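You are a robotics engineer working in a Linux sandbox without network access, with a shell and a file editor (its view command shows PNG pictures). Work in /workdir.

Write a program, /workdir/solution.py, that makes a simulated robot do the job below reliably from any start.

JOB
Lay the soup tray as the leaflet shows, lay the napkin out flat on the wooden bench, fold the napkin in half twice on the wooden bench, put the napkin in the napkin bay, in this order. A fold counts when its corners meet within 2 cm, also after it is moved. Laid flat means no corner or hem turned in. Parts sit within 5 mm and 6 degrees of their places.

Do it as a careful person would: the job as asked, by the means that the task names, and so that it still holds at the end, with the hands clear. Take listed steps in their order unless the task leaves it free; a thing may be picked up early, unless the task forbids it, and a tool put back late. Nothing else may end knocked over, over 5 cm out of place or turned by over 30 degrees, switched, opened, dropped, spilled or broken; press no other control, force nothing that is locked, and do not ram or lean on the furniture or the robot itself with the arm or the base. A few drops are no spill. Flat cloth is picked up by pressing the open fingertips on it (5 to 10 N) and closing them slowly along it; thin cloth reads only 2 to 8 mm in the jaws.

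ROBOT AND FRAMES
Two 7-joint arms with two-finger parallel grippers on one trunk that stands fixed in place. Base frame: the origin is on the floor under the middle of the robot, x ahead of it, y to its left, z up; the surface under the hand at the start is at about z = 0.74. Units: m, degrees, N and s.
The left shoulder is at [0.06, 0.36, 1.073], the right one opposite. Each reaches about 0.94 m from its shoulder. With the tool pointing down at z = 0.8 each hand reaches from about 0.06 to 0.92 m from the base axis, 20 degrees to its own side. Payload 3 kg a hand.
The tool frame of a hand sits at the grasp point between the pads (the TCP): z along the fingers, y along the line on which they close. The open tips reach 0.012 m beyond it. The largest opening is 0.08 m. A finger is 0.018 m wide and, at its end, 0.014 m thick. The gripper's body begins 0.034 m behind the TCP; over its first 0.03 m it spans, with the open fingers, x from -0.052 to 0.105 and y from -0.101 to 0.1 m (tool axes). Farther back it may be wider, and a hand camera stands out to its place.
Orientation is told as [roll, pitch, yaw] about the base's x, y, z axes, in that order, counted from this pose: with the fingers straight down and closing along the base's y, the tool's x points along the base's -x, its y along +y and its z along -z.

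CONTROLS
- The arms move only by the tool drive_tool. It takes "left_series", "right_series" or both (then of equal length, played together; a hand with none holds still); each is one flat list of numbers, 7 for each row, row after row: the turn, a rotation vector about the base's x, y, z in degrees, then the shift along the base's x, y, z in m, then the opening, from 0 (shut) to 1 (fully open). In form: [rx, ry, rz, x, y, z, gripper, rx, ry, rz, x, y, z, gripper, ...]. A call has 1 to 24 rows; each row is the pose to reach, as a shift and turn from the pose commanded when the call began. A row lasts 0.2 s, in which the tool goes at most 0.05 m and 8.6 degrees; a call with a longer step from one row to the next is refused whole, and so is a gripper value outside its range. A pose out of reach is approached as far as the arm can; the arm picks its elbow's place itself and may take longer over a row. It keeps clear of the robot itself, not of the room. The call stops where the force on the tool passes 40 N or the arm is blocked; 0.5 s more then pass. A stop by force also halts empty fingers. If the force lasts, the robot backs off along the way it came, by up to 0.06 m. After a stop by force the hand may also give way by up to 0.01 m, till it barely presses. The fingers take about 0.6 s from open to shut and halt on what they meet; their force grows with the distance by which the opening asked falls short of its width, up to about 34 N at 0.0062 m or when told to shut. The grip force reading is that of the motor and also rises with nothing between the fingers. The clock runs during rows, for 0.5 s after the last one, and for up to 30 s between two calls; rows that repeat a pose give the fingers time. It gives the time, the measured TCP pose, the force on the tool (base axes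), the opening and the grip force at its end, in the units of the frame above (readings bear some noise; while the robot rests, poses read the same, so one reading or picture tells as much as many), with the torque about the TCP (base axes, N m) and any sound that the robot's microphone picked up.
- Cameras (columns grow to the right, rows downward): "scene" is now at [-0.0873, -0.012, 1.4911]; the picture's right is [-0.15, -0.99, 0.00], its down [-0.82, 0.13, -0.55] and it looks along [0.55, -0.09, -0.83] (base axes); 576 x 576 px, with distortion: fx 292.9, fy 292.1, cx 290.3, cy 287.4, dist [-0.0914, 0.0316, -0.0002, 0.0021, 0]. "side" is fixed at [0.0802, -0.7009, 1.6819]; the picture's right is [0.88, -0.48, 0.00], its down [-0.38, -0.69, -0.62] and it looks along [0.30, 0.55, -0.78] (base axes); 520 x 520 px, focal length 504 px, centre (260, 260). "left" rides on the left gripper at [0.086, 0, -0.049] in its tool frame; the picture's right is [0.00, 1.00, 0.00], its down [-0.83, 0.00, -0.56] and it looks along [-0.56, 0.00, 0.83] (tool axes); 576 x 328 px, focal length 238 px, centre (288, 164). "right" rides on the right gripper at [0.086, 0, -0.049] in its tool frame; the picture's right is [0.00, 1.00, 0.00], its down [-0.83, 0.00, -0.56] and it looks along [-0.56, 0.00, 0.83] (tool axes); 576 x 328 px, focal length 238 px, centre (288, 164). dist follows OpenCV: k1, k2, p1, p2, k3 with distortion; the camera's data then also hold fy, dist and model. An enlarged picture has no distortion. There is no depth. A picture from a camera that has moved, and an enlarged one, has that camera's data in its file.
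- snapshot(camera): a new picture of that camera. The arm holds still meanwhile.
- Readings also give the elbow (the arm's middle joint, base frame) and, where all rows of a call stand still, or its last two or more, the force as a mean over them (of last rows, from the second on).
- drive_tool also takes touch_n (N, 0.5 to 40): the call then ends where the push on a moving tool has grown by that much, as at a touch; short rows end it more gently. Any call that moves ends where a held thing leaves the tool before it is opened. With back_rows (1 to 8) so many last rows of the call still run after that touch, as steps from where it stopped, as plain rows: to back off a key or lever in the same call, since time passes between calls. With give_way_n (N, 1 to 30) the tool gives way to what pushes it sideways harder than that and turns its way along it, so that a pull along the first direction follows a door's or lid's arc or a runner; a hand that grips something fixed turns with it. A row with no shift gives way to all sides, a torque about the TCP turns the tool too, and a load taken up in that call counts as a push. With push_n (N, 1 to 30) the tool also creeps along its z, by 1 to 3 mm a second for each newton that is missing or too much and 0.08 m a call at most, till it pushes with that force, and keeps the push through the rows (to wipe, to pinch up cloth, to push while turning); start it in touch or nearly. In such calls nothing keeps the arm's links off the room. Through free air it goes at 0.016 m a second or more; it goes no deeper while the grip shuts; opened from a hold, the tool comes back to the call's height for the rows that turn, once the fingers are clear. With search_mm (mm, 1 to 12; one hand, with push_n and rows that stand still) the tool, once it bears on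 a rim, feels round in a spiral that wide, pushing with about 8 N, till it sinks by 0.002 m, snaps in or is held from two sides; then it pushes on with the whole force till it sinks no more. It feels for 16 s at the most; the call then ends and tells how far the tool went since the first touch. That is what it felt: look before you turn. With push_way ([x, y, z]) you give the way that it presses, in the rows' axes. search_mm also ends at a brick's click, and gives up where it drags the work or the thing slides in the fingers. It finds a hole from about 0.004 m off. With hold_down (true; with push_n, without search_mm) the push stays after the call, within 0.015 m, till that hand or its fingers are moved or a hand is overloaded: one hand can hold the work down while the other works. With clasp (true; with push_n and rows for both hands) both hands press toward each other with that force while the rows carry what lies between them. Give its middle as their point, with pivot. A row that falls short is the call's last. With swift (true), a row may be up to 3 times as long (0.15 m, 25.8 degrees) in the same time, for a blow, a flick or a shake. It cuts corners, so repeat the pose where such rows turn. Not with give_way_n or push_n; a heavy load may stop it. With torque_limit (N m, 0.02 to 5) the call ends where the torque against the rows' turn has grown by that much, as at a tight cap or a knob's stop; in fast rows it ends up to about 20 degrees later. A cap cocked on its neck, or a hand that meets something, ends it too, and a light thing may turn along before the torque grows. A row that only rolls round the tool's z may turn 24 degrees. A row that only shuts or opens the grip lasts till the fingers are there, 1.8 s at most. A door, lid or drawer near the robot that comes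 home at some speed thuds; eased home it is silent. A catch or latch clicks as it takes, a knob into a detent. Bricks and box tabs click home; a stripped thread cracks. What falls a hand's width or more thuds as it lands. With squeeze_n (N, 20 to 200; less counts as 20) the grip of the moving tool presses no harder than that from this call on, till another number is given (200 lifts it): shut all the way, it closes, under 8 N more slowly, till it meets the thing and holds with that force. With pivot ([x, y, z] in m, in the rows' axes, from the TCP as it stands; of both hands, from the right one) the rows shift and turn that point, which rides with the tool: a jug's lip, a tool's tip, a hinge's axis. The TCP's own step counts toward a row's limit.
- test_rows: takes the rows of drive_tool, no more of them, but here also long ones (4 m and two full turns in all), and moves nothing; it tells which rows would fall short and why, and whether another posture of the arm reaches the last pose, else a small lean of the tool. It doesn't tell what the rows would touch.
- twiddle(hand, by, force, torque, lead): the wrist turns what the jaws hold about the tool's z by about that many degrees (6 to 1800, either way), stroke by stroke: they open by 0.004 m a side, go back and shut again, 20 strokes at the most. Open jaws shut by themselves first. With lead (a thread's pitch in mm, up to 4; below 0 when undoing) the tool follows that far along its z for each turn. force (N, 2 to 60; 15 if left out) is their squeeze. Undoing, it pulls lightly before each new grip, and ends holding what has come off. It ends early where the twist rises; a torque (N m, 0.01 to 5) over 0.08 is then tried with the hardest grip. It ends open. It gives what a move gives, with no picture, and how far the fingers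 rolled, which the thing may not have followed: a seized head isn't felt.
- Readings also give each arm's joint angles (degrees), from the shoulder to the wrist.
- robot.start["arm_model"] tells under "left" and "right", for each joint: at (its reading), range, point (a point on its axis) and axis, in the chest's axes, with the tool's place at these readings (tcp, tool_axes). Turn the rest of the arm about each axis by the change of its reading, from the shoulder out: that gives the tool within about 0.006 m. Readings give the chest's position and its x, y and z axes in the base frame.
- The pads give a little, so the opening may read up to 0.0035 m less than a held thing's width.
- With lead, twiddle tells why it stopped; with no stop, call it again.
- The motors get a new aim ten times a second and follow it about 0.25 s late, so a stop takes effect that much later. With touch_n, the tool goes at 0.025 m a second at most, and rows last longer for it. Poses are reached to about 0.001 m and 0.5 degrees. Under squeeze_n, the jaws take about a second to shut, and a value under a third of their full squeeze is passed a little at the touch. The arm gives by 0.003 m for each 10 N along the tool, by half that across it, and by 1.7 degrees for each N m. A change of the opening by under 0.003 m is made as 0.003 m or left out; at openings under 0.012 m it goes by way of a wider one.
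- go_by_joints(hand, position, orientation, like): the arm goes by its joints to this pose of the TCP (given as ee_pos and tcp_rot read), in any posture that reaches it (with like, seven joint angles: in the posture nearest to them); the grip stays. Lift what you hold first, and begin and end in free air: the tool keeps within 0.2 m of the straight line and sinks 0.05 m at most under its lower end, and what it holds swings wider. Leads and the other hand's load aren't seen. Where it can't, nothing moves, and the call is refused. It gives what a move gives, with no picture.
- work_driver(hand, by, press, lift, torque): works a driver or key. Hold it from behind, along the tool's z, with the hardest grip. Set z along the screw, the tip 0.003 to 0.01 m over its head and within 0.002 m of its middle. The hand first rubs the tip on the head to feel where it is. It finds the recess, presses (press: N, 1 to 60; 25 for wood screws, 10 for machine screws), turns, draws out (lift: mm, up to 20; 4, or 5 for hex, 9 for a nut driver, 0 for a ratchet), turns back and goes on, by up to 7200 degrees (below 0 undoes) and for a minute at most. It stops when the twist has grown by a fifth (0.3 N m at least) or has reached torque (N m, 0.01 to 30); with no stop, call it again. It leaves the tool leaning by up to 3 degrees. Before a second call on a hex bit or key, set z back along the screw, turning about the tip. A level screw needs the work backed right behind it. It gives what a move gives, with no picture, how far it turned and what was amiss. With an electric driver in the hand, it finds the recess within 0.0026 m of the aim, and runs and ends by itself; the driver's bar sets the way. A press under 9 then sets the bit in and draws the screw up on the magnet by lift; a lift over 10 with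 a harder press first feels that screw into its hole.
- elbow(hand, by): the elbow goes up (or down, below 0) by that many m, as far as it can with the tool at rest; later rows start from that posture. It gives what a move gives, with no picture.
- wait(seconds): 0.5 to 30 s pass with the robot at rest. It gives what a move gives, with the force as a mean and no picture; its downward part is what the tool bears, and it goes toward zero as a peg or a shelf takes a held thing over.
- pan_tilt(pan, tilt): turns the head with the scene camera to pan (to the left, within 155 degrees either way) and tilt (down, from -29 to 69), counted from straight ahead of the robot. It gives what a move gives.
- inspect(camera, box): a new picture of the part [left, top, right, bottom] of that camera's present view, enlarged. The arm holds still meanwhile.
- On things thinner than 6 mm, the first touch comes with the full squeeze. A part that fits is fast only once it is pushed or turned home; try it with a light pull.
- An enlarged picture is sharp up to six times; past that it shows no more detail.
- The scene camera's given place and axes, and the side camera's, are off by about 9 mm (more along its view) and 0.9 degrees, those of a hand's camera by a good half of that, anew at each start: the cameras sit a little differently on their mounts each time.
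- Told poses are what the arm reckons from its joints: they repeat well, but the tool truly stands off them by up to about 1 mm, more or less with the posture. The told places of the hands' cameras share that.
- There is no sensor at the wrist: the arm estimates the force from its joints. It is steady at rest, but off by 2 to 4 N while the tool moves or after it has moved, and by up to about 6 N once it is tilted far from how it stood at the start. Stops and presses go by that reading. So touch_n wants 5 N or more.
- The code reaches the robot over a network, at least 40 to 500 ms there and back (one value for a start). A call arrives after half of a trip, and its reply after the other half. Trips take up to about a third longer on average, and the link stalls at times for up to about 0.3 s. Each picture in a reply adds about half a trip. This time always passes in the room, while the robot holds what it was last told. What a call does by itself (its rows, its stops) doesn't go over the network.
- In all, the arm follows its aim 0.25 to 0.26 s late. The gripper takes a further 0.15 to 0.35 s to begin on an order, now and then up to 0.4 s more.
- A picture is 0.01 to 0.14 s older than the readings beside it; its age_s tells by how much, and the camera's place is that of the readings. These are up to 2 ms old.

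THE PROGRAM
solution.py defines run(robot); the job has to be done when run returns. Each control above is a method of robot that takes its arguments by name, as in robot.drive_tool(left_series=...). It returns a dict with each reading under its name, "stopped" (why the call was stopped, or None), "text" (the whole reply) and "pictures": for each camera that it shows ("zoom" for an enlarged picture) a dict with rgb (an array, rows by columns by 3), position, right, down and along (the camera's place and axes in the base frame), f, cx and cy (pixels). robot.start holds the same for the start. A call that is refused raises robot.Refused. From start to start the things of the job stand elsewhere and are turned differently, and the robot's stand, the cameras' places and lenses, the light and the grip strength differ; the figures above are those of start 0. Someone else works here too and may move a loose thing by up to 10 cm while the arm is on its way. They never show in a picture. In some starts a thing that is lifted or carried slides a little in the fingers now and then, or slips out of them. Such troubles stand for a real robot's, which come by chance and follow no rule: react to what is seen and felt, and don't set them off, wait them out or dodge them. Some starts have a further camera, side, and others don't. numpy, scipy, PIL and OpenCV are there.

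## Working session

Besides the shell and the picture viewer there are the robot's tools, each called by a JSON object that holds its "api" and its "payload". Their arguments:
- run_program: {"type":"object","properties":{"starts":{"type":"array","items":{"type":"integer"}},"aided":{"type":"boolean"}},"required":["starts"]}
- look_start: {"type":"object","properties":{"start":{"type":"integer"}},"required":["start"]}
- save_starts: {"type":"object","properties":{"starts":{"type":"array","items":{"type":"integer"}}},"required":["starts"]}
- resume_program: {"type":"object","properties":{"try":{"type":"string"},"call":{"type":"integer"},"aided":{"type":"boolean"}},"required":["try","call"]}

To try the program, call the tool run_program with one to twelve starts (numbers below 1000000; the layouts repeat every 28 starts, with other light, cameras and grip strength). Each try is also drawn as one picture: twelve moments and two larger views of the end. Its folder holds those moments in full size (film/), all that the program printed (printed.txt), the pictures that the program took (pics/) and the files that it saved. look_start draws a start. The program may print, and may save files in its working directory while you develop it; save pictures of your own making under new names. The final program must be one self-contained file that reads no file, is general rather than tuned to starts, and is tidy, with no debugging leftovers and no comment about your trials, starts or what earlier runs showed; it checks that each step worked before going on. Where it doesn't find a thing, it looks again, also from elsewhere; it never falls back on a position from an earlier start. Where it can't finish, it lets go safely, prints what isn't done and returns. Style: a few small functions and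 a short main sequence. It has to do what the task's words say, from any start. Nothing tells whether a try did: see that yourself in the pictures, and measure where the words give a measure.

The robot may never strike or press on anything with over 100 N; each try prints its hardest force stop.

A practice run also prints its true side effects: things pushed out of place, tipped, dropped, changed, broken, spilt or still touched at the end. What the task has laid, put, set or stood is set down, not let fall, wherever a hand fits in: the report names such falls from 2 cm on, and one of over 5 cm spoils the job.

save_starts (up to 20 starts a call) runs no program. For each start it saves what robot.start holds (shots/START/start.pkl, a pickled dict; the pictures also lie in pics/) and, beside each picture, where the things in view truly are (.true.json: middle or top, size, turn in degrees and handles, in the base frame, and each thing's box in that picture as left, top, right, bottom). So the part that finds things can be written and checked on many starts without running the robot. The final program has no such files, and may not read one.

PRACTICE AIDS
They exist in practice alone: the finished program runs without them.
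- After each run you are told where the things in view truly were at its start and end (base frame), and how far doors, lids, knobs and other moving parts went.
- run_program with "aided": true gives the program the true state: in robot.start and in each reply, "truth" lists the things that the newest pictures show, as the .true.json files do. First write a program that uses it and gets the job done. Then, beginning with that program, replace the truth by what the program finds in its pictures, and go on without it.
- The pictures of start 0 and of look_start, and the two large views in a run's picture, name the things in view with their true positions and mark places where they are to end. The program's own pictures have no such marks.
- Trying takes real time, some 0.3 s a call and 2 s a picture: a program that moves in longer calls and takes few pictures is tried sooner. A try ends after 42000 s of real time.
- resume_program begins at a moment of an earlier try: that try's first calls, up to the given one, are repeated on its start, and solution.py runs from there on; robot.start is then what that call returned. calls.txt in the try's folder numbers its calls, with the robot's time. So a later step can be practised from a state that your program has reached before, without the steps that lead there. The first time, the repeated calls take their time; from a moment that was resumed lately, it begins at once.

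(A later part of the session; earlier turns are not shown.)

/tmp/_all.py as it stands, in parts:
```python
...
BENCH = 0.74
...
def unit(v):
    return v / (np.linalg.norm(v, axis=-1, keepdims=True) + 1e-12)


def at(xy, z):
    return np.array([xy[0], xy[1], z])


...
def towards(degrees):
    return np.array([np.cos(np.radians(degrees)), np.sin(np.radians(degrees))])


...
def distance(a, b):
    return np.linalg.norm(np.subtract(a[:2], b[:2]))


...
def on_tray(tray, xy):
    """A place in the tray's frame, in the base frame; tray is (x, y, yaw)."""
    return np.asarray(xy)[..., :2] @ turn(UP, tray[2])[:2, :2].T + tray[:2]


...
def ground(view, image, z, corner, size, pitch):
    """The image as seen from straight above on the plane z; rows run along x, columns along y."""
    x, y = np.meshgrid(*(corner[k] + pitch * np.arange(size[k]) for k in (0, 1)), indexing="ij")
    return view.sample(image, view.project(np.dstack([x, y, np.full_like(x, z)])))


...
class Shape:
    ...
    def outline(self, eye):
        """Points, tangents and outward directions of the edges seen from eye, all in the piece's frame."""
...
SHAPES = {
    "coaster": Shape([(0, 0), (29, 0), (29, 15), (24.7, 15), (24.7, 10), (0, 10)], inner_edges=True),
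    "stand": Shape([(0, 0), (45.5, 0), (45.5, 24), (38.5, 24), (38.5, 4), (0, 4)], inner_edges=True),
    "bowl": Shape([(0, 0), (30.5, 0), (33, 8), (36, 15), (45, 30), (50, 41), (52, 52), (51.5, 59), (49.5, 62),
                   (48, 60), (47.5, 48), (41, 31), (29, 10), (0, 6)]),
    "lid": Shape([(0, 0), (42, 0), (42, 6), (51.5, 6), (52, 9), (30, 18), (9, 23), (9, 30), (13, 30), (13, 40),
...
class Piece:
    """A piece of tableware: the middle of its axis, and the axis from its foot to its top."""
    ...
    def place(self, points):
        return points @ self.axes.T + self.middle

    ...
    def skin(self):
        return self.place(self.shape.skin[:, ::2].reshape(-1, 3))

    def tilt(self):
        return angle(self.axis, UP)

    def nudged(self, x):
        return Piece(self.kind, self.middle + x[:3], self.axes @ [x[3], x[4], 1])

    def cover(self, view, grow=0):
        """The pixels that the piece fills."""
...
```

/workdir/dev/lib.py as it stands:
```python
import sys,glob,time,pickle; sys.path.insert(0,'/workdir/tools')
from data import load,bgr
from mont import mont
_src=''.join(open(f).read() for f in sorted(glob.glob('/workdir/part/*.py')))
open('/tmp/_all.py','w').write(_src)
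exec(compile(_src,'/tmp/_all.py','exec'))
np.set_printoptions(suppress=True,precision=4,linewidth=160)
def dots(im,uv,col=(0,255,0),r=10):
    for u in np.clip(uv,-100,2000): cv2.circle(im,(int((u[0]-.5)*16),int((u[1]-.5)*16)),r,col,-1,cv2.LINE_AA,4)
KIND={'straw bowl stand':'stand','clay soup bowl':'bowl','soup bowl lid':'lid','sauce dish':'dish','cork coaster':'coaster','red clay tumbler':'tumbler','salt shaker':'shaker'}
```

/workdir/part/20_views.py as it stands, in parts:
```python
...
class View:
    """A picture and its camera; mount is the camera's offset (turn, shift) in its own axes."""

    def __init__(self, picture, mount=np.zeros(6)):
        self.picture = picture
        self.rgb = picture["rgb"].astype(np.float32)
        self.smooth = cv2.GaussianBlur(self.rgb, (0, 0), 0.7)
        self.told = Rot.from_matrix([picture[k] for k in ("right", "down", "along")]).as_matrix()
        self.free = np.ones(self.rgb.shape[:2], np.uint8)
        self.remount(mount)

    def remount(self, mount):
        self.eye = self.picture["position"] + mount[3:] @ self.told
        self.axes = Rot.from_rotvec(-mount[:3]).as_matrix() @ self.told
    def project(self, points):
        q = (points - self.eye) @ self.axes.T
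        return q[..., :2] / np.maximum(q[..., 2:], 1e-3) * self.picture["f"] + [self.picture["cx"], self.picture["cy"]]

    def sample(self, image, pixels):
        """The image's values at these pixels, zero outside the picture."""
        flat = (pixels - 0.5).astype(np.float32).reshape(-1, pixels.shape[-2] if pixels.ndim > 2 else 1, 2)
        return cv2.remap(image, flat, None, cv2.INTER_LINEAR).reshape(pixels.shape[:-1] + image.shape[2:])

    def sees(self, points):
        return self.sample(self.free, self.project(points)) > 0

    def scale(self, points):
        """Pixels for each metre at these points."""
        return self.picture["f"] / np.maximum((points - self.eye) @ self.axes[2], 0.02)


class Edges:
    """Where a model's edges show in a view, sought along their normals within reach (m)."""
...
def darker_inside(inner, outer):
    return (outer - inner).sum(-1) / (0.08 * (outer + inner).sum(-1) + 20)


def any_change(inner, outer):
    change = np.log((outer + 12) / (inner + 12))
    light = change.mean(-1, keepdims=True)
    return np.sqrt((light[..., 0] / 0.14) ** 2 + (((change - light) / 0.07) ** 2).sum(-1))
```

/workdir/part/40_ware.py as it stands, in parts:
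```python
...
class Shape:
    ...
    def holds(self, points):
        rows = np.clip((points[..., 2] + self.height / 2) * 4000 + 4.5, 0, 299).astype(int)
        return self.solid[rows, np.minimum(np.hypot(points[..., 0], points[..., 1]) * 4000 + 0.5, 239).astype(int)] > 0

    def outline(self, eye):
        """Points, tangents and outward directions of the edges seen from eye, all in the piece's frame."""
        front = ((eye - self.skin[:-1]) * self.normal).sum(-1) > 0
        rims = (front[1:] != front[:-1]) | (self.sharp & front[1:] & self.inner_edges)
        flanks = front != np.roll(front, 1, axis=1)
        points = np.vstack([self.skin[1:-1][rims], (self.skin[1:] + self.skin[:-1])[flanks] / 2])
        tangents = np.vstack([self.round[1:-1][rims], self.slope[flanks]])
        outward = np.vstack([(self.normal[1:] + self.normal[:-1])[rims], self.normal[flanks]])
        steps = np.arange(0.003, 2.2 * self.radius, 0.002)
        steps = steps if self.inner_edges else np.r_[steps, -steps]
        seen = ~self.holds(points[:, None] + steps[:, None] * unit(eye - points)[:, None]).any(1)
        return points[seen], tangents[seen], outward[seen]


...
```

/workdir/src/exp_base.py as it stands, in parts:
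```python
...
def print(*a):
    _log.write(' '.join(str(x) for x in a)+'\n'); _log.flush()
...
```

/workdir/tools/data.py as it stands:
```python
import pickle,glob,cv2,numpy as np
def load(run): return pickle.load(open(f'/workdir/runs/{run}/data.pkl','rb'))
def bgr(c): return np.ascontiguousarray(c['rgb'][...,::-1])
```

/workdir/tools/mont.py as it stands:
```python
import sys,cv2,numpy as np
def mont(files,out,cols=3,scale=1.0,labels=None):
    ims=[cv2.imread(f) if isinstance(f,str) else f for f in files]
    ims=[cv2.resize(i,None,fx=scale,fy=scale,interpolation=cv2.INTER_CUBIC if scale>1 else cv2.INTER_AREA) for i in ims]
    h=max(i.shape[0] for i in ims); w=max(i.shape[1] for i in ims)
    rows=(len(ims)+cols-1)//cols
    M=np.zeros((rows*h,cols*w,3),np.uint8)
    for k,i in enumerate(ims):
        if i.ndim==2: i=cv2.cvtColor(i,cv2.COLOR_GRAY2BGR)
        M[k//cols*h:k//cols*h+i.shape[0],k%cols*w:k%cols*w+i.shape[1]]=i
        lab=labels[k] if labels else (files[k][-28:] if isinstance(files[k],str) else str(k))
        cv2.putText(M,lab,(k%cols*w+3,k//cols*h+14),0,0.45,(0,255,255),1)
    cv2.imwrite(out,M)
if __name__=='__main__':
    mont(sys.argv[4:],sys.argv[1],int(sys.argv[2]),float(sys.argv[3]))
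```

View /workdir/view/a.png

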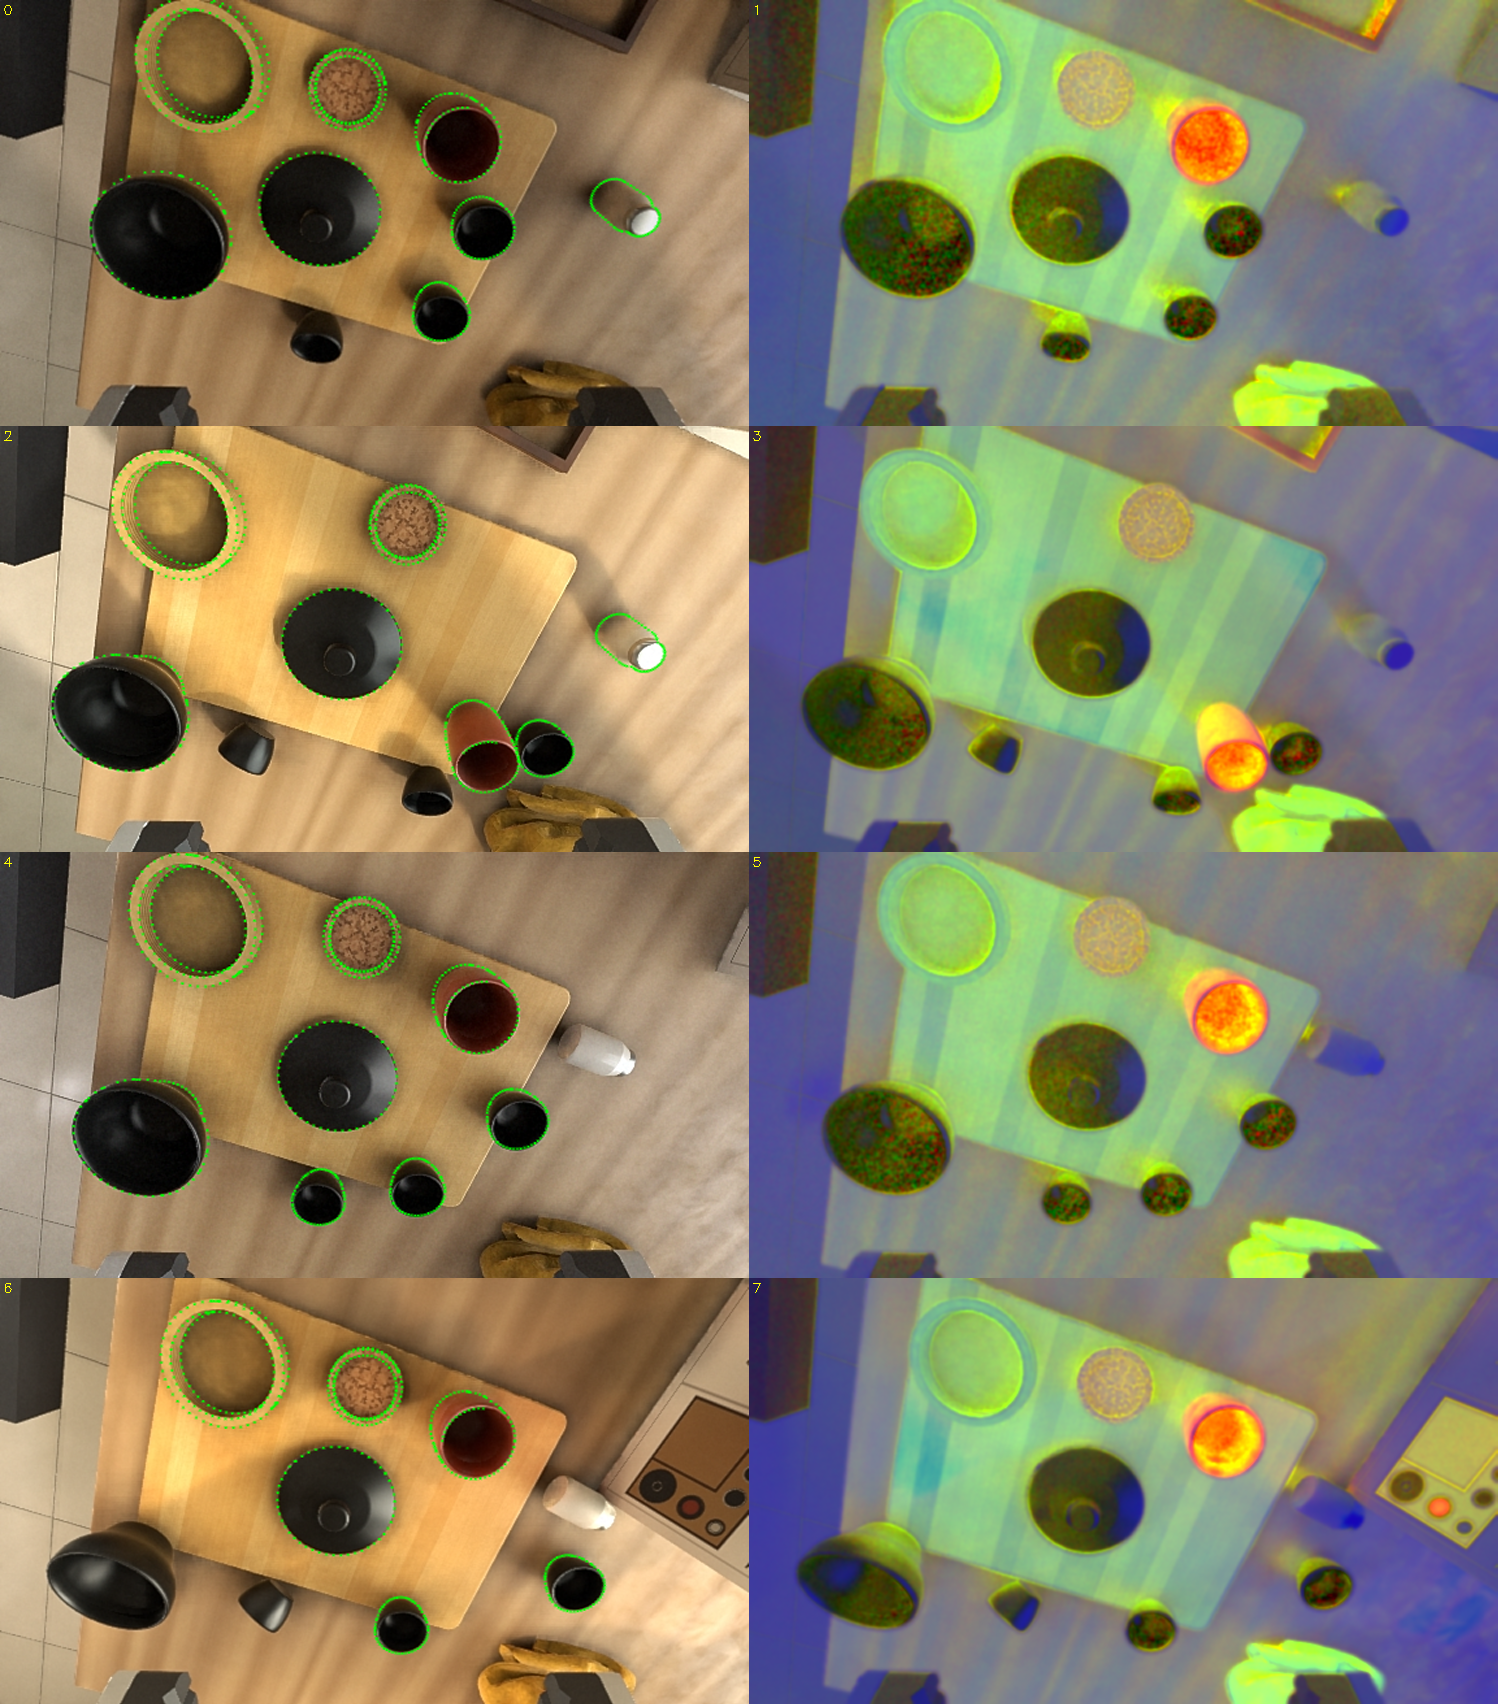

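```bash
cd /workdir && python - <<'E'
import re
s=open('part/20_views.py').read()
s=s.replace('''        self.free = np.ones(self.rgb.shape[:2], np.uint8)
''','''        self.free = np.ones(self.rgb.shape[:2], np.uint8)
        logs = np.log(cv2.GaussianBlur(self.rgb, (0, 0), 1.0) + 6)
        self.tint = logs[..., :2] - logs[..., 1:] - wood
        self.light = logs.mean(2) - np.percentile(logs.mean(2), 70)
''').replace('''mount=np.zeros(6)):
        self.picture''','''mount=np.zeros(6), wood=(0.22, 0.35)):
        self.picture''').replace('''in its own axes."""''','''in its own axes.

    tint holds log(red / green) and log(green / blue) less those of the bench's wood, light the log brightness.
    """''')
open('part/20_views.py','w').write(s)
E
cat > part/45_find.py <<'E'


def ramp(values, low, high):
    return np.clip((values - low) / (high - low), 0, 1)


def colour_of(kind, view):
    """How much each pixel has the colour of this kind of piece, from 0 to 1."""
    red, yellow, light = view.tint[..., 0], view.tint[..., 1], view.light
    pale = ramp(red + yellow, -0.15, -0.35)
    if kind == "tumbler":
        share = ramp(red, 0.2, 0.35)
    elif kind == "coaster":
        share = ramp(red - 0.3 * yellow, 0.03, 0.09) * ramp(red, 0.35, 0.25) * ramp(light, -1.2, -0.8)
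    elif kind == "stand":
        share = ramp(yellow - 0.5 * red, 0.06, 0.15) * ramp(light, -1.3, -0.9)
    elif kind == "shaker":
        share = pale * ramp(light, -0.5, -0.1)
    else:
        share = np.maximum(ramp(light, -0.7, -1.2) * ramp(red - 0.4 * yellow, 0.22, 0.1), pale * ramp(light, -0.1, -0.5))
    return share.astype(np.float32)


def piece_edges(piece, view, reach):
    points, tangents, outward = piece.shape.outline((view.eye - piece.middle) @ piece.axes)
    contrast = darker_inside if piece.kind in ("bowl", "lid", "dish") else any_change
    return points, Edges(view, piece.place(points), tangents @ piece.axes.T, outward @ piece.axes.T, reach, contrast)


def fit_piece(guess, views, slack=(0.01, 0.01, 0.005, 0.15, 0.15), reaches=(0.008, 0.005, 0.003, 0.002)):
    """Move the piece onto its edges in the views; slack is how far each of place and tilt may give.

    The result's match is the share of its outline that lies on an edge.
    """
    def misses(x):
        moved = guess.nudged(x)
        return [edges.misses(moved.place(points)) for points, edges in found]

    def residuals(x):
        return np.concatenate([m * e.weight for m, (_, e) in zip(misses(x), found)] + [2 * x / slack])

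    views = [view for view in views if view.sample(np.ones_like(view.free), view.project(guess.skin())).mean() > 0.3]
    x, match = np.zeros(5), 0.0
    for reach in reaches if views else ():
        found = [piece_edges(guess.nudged(x), view, reach) for view in views]
        x = least_squares(residuals, x, loss="cauchy", f_scale=1.0 if reach < 0.004 else 3.0, x_scale=slack, max_nfev=6).x
        fits = np.concatenate([(ramp(abs(m) / e.view.scale(guess.middle), 0.0016, 0.0006) * e.weight)[e.shown]
                               for m, (_, e) in zip(misses(x), found)])
        match = fits.sum() / max(len(fits), 30)
    piece = guess.nudged(x)
    piece.match = match
    return piece


def coloured_share(piece, views):
    """The share of the piece's pixels that have its colour, less that of the pixels round it."""
    shares = []
    for view in views:
        inside = piece.cover(view) & view.free
        around = piece.cover(view, 4) & ~piece.cover(view, 1) & view.free
        if inside.sum() > 30 and around.any():
            colour = colour_of(piece.kind, view)
            shares.append(colour[inside > 0].mean() - 0.5 * (piece.kind != "stand") * colour[around > 0].mean())
    return np.mean(shares) if shares else 0.0


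def likely_spots(kind, views, middle, size, count):
    """The places on the bench where a round patch of this kind's colour shows in all views."""
    shape, pitch = SHAPES[kind], 0.003
    radius = {"shaker": 0.012, "stand": 0.0385}.get(kind, shape.radius)
    height = {"lid": 0.018, "shaker": 0.05}.get(kind, 0.8 * shape.height + 0.007)
    rings = np.hypot(*np.mgrid[-22:23, -22:23]) * pitch
    disc, rim = rings < radius, (rings > radius) & (rings < radius + 0.008)
    corner, cells = np.asarray(middle[:2]) - size / 2, (int(size / pitch),) * 2
    spots = []
    for z in (height, 0.02) if kind in ("shaker", "tumbler") else (height,):
        total, seen = 0, 0
        for view in views:
            colour = colour_of(kind, view) * (ramp(view.light, 0.3, -0.5) if kind == "stand" else 1)
            free = ground(view, view.free.astype(np.float32), BENCH + z, corner, cells, pitch)
            total, seen = total + free * ground(view, colour, BENCH + z, corner, cells, pitch), seen + free
        response = cv2.filter2D(total / np.maximum(seen, min(len(views), 1.5)), -1, disc / disc.sum() - 0.9 * rim / rim.sum())
        peaks = np.argwhere((response == cv2.dilate(response, np.ones((13, 13)))) & (response > 0.08))
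        spots += [(response[i, j], *(corner + pitch * np.array([i, j]))) for i, j in peaks]
    return [np.array(spot[1:]) for spot in sorted(spots, reverse=True)[:count]]


def resting_poses(kind, xy):
    """Ways in which a piece may rest here: upright or, the small ones, on their side."""
    shape = SHAPES[kind]
    poses = [Piece(kind, at(xy, BENCH + 0.006 + shape.height / 2))]
    if kind in ("dish", "shaker", "tumbler"):
        rise = 0.45 if kind == "dish" else 0.0
        poses += [Piece(kind, at(xy, BENCH + 0.9 * shape.radius), at(towards(a), rise)) for a in range(0, 360, 45)]
    return poses


def search_pieces(kind, count, views, known, middle, size):
    """Up to count pieces of this kind in a square of the bench, apart from the known ones."""
    def apart(xy, others):
        return all(distance(xy, other.middle) > 0.7 * (other.shape.radius + SHAPES[kind].radius) for other in others)

    candidates = []
    for xy in [s for s in likely_spots(kind, views, middle, size, 12) if apart(s, known)][:count + 3]:
        tries = [fit_piece(pose, views, reaches=(0.01, 0.006, 0.003)) for pose in resting_poses(kind, xy)]
        piece = fit_piece(max(tries, key=lambda p: p.match), views, reaches=(0.004, 0.003, 0.002))
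        piece.colour = coloured_share(piece, views)
        candidates.append(piece)
    found = []
    for piece in sorted(candidates, key=lambda p: -p.match - 0.5 * p.colour):
        print('      cand', kind, piece.middle, round(piece.tilt()), round(piece.match, 2), round(piece.colour, 2))
        if len(found) < count and apart(piece.middle, found + known):
            found.append(piece)
    return found
E
cat > dev/t3.py <<'E'
from lib import *
M=pickle.load(open('dev/mounts.pkl','rb'))
def wood_of(v,tray):
    P=np.array([at(on_tray(tray,(x,y)),BENCH) for x in np.arange(-.3,.3,.01) for y in np.arange(-.3,.3,.01) if max(abs(x)-.18,abs(y)-.165)>0])
    P=P[v.sees(P)]; t=v.sample(v.tint,v.project(P)); l=v.sample(v.light,v.project(P))
    return np.median(t[l>-.6],0)
for s in map(int,sys.argv[1:]):
    d=load('036_start%d'%s); T=[]
    for c in d:
        for t in c['truth']:
            if t['name'] in KIND and t not in T: T.append(t)
    wood=wood_of(View(d[0],M[s][0],(0,0)),M[s][2]); print(s,'wood',wood)
    V=[View(d[i],M[s][0],wood) for i in (4,6,8)]
    known=[]; t0=time.time()
    for kind in ('bowl','lid','tumbler','stand','coaster','dish','shaker'):
        f=search_pieces(kind,3 if kind=='dish' else 1,V,known,(0.5,-0.48),0.66); known+=f
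        for p in f:
            t=min((t for t in T if KIND[t['name']]==kind),key=lambda t:distance(t['centre'],p.middle))
            print('  ',kind,((p.middle-t['centre'])*1000).round(1),round(p.tilt()),t['tilt'])
    print(time.time()-t0)
E
python dev/t3.py 5 13
```

```text
5 wood [0.2091 0.343 ]
      cand bowl [ 0.4429 -0.4619  0.7323] 2 0.73 0.9
      cand bowl [ 0.2867 -0.5633  0.7807] 2 0.57 0.89
      cand bowl [ 0.2331 -0.2313  0.7794] 15 0.13 0.61
      cand bowl [ 0.2445 -0.2555  0.7798] 9 0.14 0.35
   bowl [154.9 102.1 -48.7] 2 0
      cand lid [ 0.2861 -0.5622  0.8122] 8 0.54 0.86
      cand lid [ 0.1552 -0.4301  0.7542] 27 0.19 0.65
      cand lid [ 0.174  -0.3347  0.7595] 11 0.14 0.5
      cand lid [ 0.2281 -0.245   0.7733] 9 0.1 0.52
   lid [-156.9  -99.2   41.2] 8 0
      cand tumbler [ 0.5868 -0.4987  0.7823] 6 0.52 0.77
      cand tumbler [ 0.5868 -0.4984  0.7825] 6 0.47 0.77
   tumbler [ 2.8 -0.7 -3.7] 6 0
      cand stand [ 0.2937 -0.399   0.7632] 0 0.73 0.96
      cand stand [ 0.7083 -0.6168  0.7574] 5 0.33 0.77
      cand stand [ 0.7364 -0.6169  0.7467] 10 0.3 0.79
      cand stand [ 0.8454 -0.7432  0.7427] 8 0.2 0.69
   stand [-0.3  1.   1.2] 0 0
      cand coaster [ 0.4594 -0.3471  0.7579] 4 0.61 0.82
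      cand coaster [ 0.5334 -0.2538  0.7418] 30 0.29 0.24
      cand coaster [ 0.5181 -0.1391  0.7441] 10 0.31 0.18
      cand coaster [ 0.2811 -0.1404  0.7405] 7 0.22 0.23
   coaster [0.4 0.9 0.9] 4 0
      cand dish [ 0.6636 -0.4954  0.7527] 23 0.62 0.82
      cand dish [ 0.5729 -0.5826  0.7564] 7 0.62 0.81
      cand dish [ 0.3913 -0.5885  0.7603] 70 0.55 0.77
      cand dish [ 0.6416 -0.1795  0.7712] 98 0.42 0.36
      cand dish [ 0.2188 -0.184   0.7687] 95 0.23 0.68
      cand dish [ 0.6639 -0.5894  0.7472] 106 0.21 0.38
   dish [ 5.6  1.6 -4.3] 23 0
   dish [ 0.9 -1.6 -5.6] 7 22
   dish [-0.7  0.5 -2.7] 70 66
      cand shaker [ 0.672  -0.3717  0.7685] 2 0.71 0.32
      cand shaker [ 0.6808 -0.3594  0.7549] 93 0.37 0.17
      cand shaker [ 0.2071 -0.3109  0.7514] 73 0.31 0.08
      cand shaker [ 0.1728 -0.1519  0.764 ] 87 0.27 -0.1
   shaker [ 1.   1.3 -0.5] 2 0
7.06547737121582
13 wood [0.2244 0.3812]
      cand bowl [ 0.2829 -0.5776  0.7797] 21 0.48 0.88
      cand bowl [ 0.4486 -0.4584  0.7433] 18 0.47 0.84
      cand bowl [ 0.2548 -0.2277  0.7743] 22 0.13 0.53
      cand bowl [ 0.2557 -0.2426  0.7672] 9 0.12 0.5
   bowl [-1.1  1.4  1.7] 21 17
      cand lid [ 0.4432 -0.4614  0.7704] 0 0.71 0.88
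      cand lid [ 0.1579 -0.4272  0.7555] 30 0.18 0.63
      cand lid [ 0.1488 -0.3647  0.7347] 15 0.1 0.64
      cand lid [ 0.2342 -0.1908  0.7708] 8 0.11 0.5
   lid [ 0.2  1.6 -0.6] 0 0
      cand tumbler [ 0.5194 -0.3532  0.7807] 10 0.51 0.86
      cand tumbler [ 0.5194 -0.3531  0.7806] 10 0.51 0.86
      cand tumbler [ 0.5354 -0.2977  0.781 ] 103 0.23 0.11
   tumbler [ 1.4  5.8 -5.3] 10 0
      cand stand [ 0.328  -0.3775  0.7634] 0 0.75 0.98
      cand stand [ 0.6876 -0.5895  0.7473] 13 0.27 0.79
      cand stand [ 0.3661 -0.3612  0.7565] 3 0.22 0.87
      cand stand [ 0.491  -0.5311  0.7564] 11 0.21 0.73
   stand [0.  1.5 1.4] 0 0
      cand coaster [ 0.4339 -0.3575  0.7588] 2 0.7 0.85
      cand coaster [ 0.7205 -0.3025  0.741 ] 19 0.22 0.41
      cand coaster [ 0.35   -0.1561  0.7591] 1 0.26 0.26
      cand coaster [ 0.453  -0.1553  0.7556] 6 0.16 0.2
   coaster [-0.1  1.5  1.8] 2 0
      cand dish [ 0.5454 -0.5576  0.7645] 24 0.57 0.79
      cand dish [ 0.4131 -0.5839  0.7602] 70 0.58 0.68
      cand dish [ 0.685  -0.4608  0.7538] 25 0.42 0.78
      cand dish [ 0.2233 -0.2053  0.7628] 62 0.3 0.64
      cand dish [ 0.2118 -0.1752  0.7493] 43 0.24 0.66
      cand dish [ 0.7006 -0.3465  0.7595] 54 0.36 0.32
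   dish [ 4.4  1.4 -2.5] 24 0
   dish [ 0.1  0.1 -1.8] 70 66
   dish [ 4.   3.2 -3.2] 25 0
      cand shaker [ 0.6506 -0.3913  0.7568] 95 0.71 0.59
      cand shaker [ 0.6348 -0.3892  0.7576] 92 0.54 0.43
      cand shaker [ 0.3615 -0.7987  0.7498] 96 0.33 0.26
      cand shaker [ 0.348  -0.7385  0.7564] 71 0.26 0.05
   shaker [ 0.6  1.7 -0.2] 95 91
6.601530313491821
```

```bash
cd /workdir && cat > dev/t4.py <<'E'
from lib import *
M=pickle.load(open('dev/mounts.pkl','rb'))
ims=[]
for s,kinds in ((5,('dish','tumbler')),(13,('dish','tumbler'))):
    d=load('036_start%d'%s); T=[]
    for c in d:
        for t in c['truth']:
            if t['name'] in KIND and t not in T: T.append(t)
    for k in kinds:
        t=[t for t in T if KIND[t['name']]==k and t['tilt']<3][0]; p=Piece(k,t['centre'])
        for i in (4,6,8,5,7,9):
            v=View(d[i],M[s][0]); uv=v.project(p.middle); r=v.scale(p.middle)*.055; z=280/(2*r)
            im=cv2.warpAffine(bgr(d[i]),np.array([[z,0,140-z*(uv[0]-.5)],[0,z,140-z*(uv[1]-.5)]]),(280,280),flags=cv2.INTER_CUBIC)
            im=np.uint8(255*(im/255.)**.7)
            pts,e=piece_edges(p,v,0.004)
            dots(im,(v.project(p.place(pts))-uv)*z+140.5,r=8); dots(im,(e.found-uv)*z+140.5,(255,255,0),r=12)
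            ims.append(im)
mont(ims,'view/a.png',6)
E
python dev/t4.py
```

```text
(no output)
```

View /workdir/view/a.png

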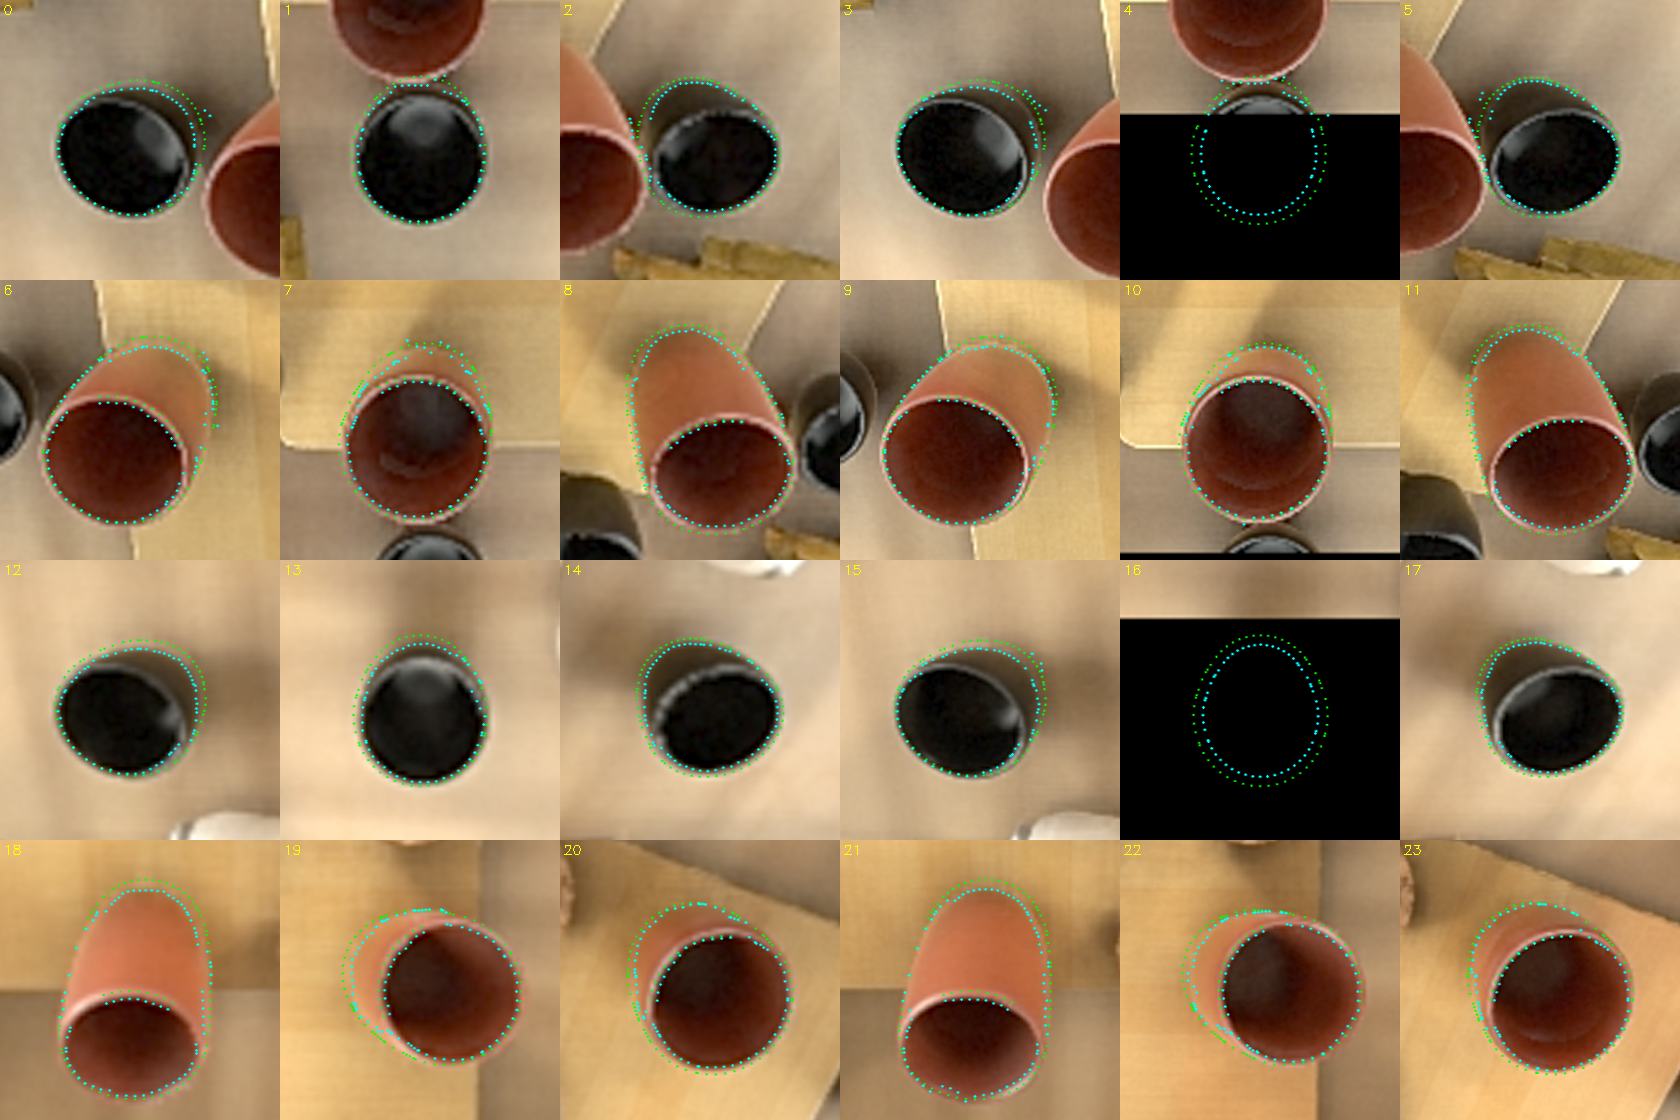

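```bash
cd /workdir && python - <<'E'
s=open('part/20_views.py').read()
s=s.replace("(outer - inner).sum(-1) / (0.08 * (outer + inner).sum(-1) + 20)","(outer - inner).sum(-1) / 45")
s=s.replace("change = np.log((outer + 12) / (inner + 12))","change = np.log((outer + 50) / (inner + 50))").replace("/ 0.14) ** 2","/ 0.1) ** 2").replace("/ 0.07) ** 2","/ 0.04) ** 2")
open('part/20_views.py','w').write(s)
s=open('part/40_ware.py').read()
s=s.replace('''        steps = np.arange(0.003, 2.2 * self.radius, 0.002)
        steps = steps if self.inner_edges else np.r_[steps, -steps]
        seen = ~self.holds(points[:, None] + steps[:, None] * unit(eye - points)[:, None]).any(1)
        return points[seen], tangents[seen], outward[seen]
''','''        mouth = (outward[:, :2] * points[:, :2]).sum(1) < 0
        sight = np.arange(0.003, 2.2 * self.radius, 0.002)[:, None] * unit(eye - points)[:, None]
        seen = ~self.holds(points[:, None] + sight).any(1)
        if not self.inner_edges:
            seen &= mouth | ~self.holds(points[:, None] - sight).any(1)
        return points[seen], tangents[seen], np.where(mouth[:, None], -outward, outward)[seen]
''')
open('part/40_ware.py','w').write(s)
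s=open('part/45_find.py').read()
s=s.replace('''    return points, Edges(view, piece.place(points), tangents @ piece.axes.T, outward @ piece.axes.T, reach, contrast)
''','''    edges = Edges(view, piece.place(points), tangents @ piece.axes.T, outward @ piece.axes.T, reach, contrast)
    glossy_flank = (points[:, 2] < piece.shape.height / 2 - 0.009) & (piece.kind in ("bowl", "dish", "tumbler"))
    edges.trust = np.where(glossy_flank, 0.4, 1.0)
    return points, edges
''').replace("m * e.weight for m, (_, e)","m * e.weight * e.trust for m, (_, e)")
s=s.replace('''        piece.colour = coloured_share(piece, views)
        candidates.append(piece)''','''        piece.colour = coloured_share(piece, views)
        if BENCH - 0.007 < piece.skin()[:, 2].min() < BENCH + 0.022:
            candidates.append(piece)''')
s=s.replace('''        print('      cand', kind, piece.middle, round(piece.tilt()), round(piece.match, 2), round(piece.colour, 2))
''','''        CAND.append(piece)
''')
open('part/45_find.py','w').write(s)
s=open('dev/t3.py').read()
s=s.replace("f=search_pieces","CAND=[]; f=search_pieces").replace("print('  ',kind,((p.middle-t['centre'])*1000).round(1),round(p.tilt()),t['tilt'])","print('  ',kind.ljust(8),((p.middle-t['centre'])*1000).round(1),round(p.tilt()),t['tilt'],'m %.2f c %.2f'%(p.match,p.colour),'  next',[(round(float(q.match),2),round(float(q.colour),2)) for q in CAND if all(distance(q.middle,g.middle)>.03 for g in f)][:1])")
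open('dev/t3.py','w').write(s)
E
python dev/t3.py 0 1 5 12 13 26
```

```text
0 wood [0.2338 0.3538]Traceback (most recent call last):
  File "/workdir/dev/t3.py", line 16, in <module>
    CAND=[]; f=search_pieces(kind,3 if kind=='dish' else 1,V,known,(0.5,-0.48),0.66); known+=f
               ~~~~~~~~~~~~~^^^^^^^^^^^^^^^^^^^^^^^^^^^^^^^^^^^^^^^^^^^^^^^^^^^^^^^^
  File "/tmp/_all.py", line 424, in search_pieces
    CAND.append(piece)
    ^^^^
NameError: name 'CAND' is not defined. Did you mean: 'HANDS'?
```

```bash
cd /workdir && echo "CAND=[]" >> dev/lib.py && sed -i 's/CAND=\[\]; f=/CAND.clear(); f=/' dev/t3.py && python dev/t3.py 0 1 5 12 13 26
```

```text
0 wood [0.2338 0.3538]
   bowl     [-0.9 -1.7 -0.7] 1 0 m 0.43 c 0.88   next [(0.17, 0.35)]
   lid      [ 1.2 -0.7 -1. ] 1 0 m 0.98 c 0.90   next [(0.15, 0.53)]
   tumbler  [-0.9  1.6 -4.1] 6 0 m 0.45 c 0.74   next []
   stand    [-0.5 -1.3 -0.3] 1 0 m 0.76 c 0.96   next [(0.27, 0.58)]
   coaster  [-0.4 -0.7  0.2] 4 0 m 0.57 c 0.87   next [(0.23, 0.22)]
   dish     [ 4.6 -0.4 -3.6] 13 0 m 0.62 c 0.79   next [(0.28, 0.64)]
   dish     [ 0.8 -1.  -2.3] 4 0 m 0.59 c 0.78   next [(0.28, 0.64)]
   dish     [ 0.5 -5.  -8.7] 6 19 m 0.56 c 0.79   next [(0.28, 0.64)]
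   shaker   [ 2.2 -0.8 -1.7] 2 0 m 0.81 c 0.25   next [(0.37, 0.34)]
8.415105819702148
1 wood [0.2511 0.3433]
   bowl     [-3.8 -1.9 -3.4] 10 12 m 0.43 c 0.81   next [(0.16, 0.53)]
   lid      [-1.  -0.2 -0.9] 1 0 m 0.96 c 0.90   next [(0.18, 0.56)]
   tumbler  [  3.6   6.4 -13.1] 107 0 m 0.40 c 0.60   next [(0.49, 0.2)]
   stand    [-2.1  0.3  1.2] 1 0 m 0.71 c 0.96   next [(0.2, 0.87)]
   coaster  [-2.  -0.3 -0.5] 12 14 m 0.53 c 0.77   next [(0.26, 0.3)]
   dish     [-1.1 -2.5 -4.1] 11 0 m 0.62 c 0.79   next [(0.28, 0.61)]
   dish     [ 0.3 -3.7 -6. ] 13 0 m 0.53 c 0.77   next [(0.28, 0.61)]
   dish     [ 71.6 205.9   6.9] 62 0 m 0.25 c 0.57   next [(0.28, 0.61)]
   shaker   [-0.1  0.  -2. ] 1 0 m 0.67 c 0.29   next [(0.44, -0.05)]
8.188612699508667
5 wood [0.2091 0.343 ]
   bowl     [-0.2  0.8  0.5] 1 0 m 0.49 c 0.87   next [(0.08, 0.59)]
   lid      [0.8 1.3 0.4] 1 0 m 0.97 c 0.91   next [(0.14, 0.52)]
   tumbler  [ 1.2  1.2 -2.6] 1 0 m 0.42 c 0.75   next []
   stand    [-0.3  0.9  1.4] 0 0 m 0.73 c 0.96   next [(0.3, 0.76)]
   coaster  [0.4 1.  1.1] 3 0 m 0.65 c 0.82   next []
   dish     [-168.4  403.1    0.1] 63 66 m 0.29 c 0.63   next []
   dish     [-19.9 327.3   7.1] 66 0 m 0.27 c 0.44   next []
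   dish     [ 95.4 -13.4  -3.5] 62 22 m 0.20 c 0.39   next []
   shaker   [ 1.   1.3 -0.5] 1 0 m 0.71 c 0.32   next [(0.33, 0.08)]
6.277727127075195
12 wood [0.198  0.2782]
   bowl     [-1.   0.9  0.2] 1 0 m 0.55 c 0.89   next [(0.14, 0.56)]
   lid      [ 1.  -0.1 -0. ] 1 0 m 0.96 c 0.87   next [(0.14, 0.5)]
   tumbler  [ 1.  -0.8 -2.3] 2 0 m 0.42 c 0.78   next [(0.2, 0.18)]
   stand    [0.3 1.1 0.1] 1 0 m 0.79 c 0.98   next [(0.3, 0.82)]
   coaster  [1.2 0.5 0.5] 3 0 m 0.68 c 0.85   next [(0.19, 0.24)]
   dish     [ 2.7 -1.6 -2.3] 9 0 m 0.66 c 0.80   next [(0.17, 0.6)]
   dish     [-0.3 -0.8 -0.5] 3 0 m 0.54 c 0.80   next [(0.17, 0.6)]
   dish     [ 0.6  0.5 -0.2] 5 0 m 0.48 c 0.81   next [(0.17, 0.6)]
   shaker   [-9.8 -0.8  0.5] 89 91 m 0.52 c 0.55   next [(0.28, 0.12)]
6.712582588195801
13 wood [0.2244 0.3812]
   bowl     [-1.6  1.7  0.2] 18 17 m 0.53 c 0.86   next [(0.19, 0.6)]
   lid      [0.2 1.4 0.2] 0 0 m 0.90 c 0.88   next [(0.14, 0.51)]
   tumbler  [ 0.6  3.7 -3.7] 5 0 m 0.48 c 0.85   next [(0.28, 0.11)]
   stand    [0.  1.6 1.4] 0 0 m 0.76 c 0.98   next [(0.24, 0.87)]
   coaster  [0.  1.6 1.9] 1 0 m 0.71 c 0.85   next [(0.25, 0.26)]
   dish     [ 2.   1.6 -1.5] 12 0 m 0.50 c 0.79   next []
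   dish     [-189.2  375.6    1. ] 65 66 m 0.17 c 0.63   next []
   dish     [ 20.7 118.4  16.9] 79 0 m 0.33 c 0.29   next []
   shaker   [ 0.7  1.6 -0.3] 96 91 m 0.73 c 0.59   next []
7.063942909240723
26 wood [0.2217 0.3811]
   bowl     [-0.9 -0.5 -0.9] 1 0 m 0.41 c 0.85   next [(0.15, 0.53)]
   lid      [ 0.1  0.7 -1. ] 1 0 m 0.92 c 0.90   next [(0.12, 0.32)]
   tumbler  [-3.3  1.4 -0.7] 7 0 m 0.44 c 0.72   next []
   stand    [-2.2  0.2  0.1] 11 11 m 0.67 c 0.96   next [(0.28, 0.72)]
   coaster  [-0.9  1.2 -2.3] 15 16 m 0.58 c 0.80   next [(0.3, 0.27)]
   dish     [ 4.8  1.7 -5. ] 17 0 m 0.57 c 0.78   next [(0.2, 0.43)]
   dish     [ 2.4  5.3 -5.9] 17 0 m 0.52 c 0.79   next [(0.2, 0.43)]
   dish     [-364.7   95.8   -3.5] 59 0 m 0.45 c 0.64   next [(0.2, 0.43)]
   shaker   [ 1.3  2.  -1.9] 1 0 m 0.61 c 0.29   next [(0.27, -0.05)]
7.134827613830566
```

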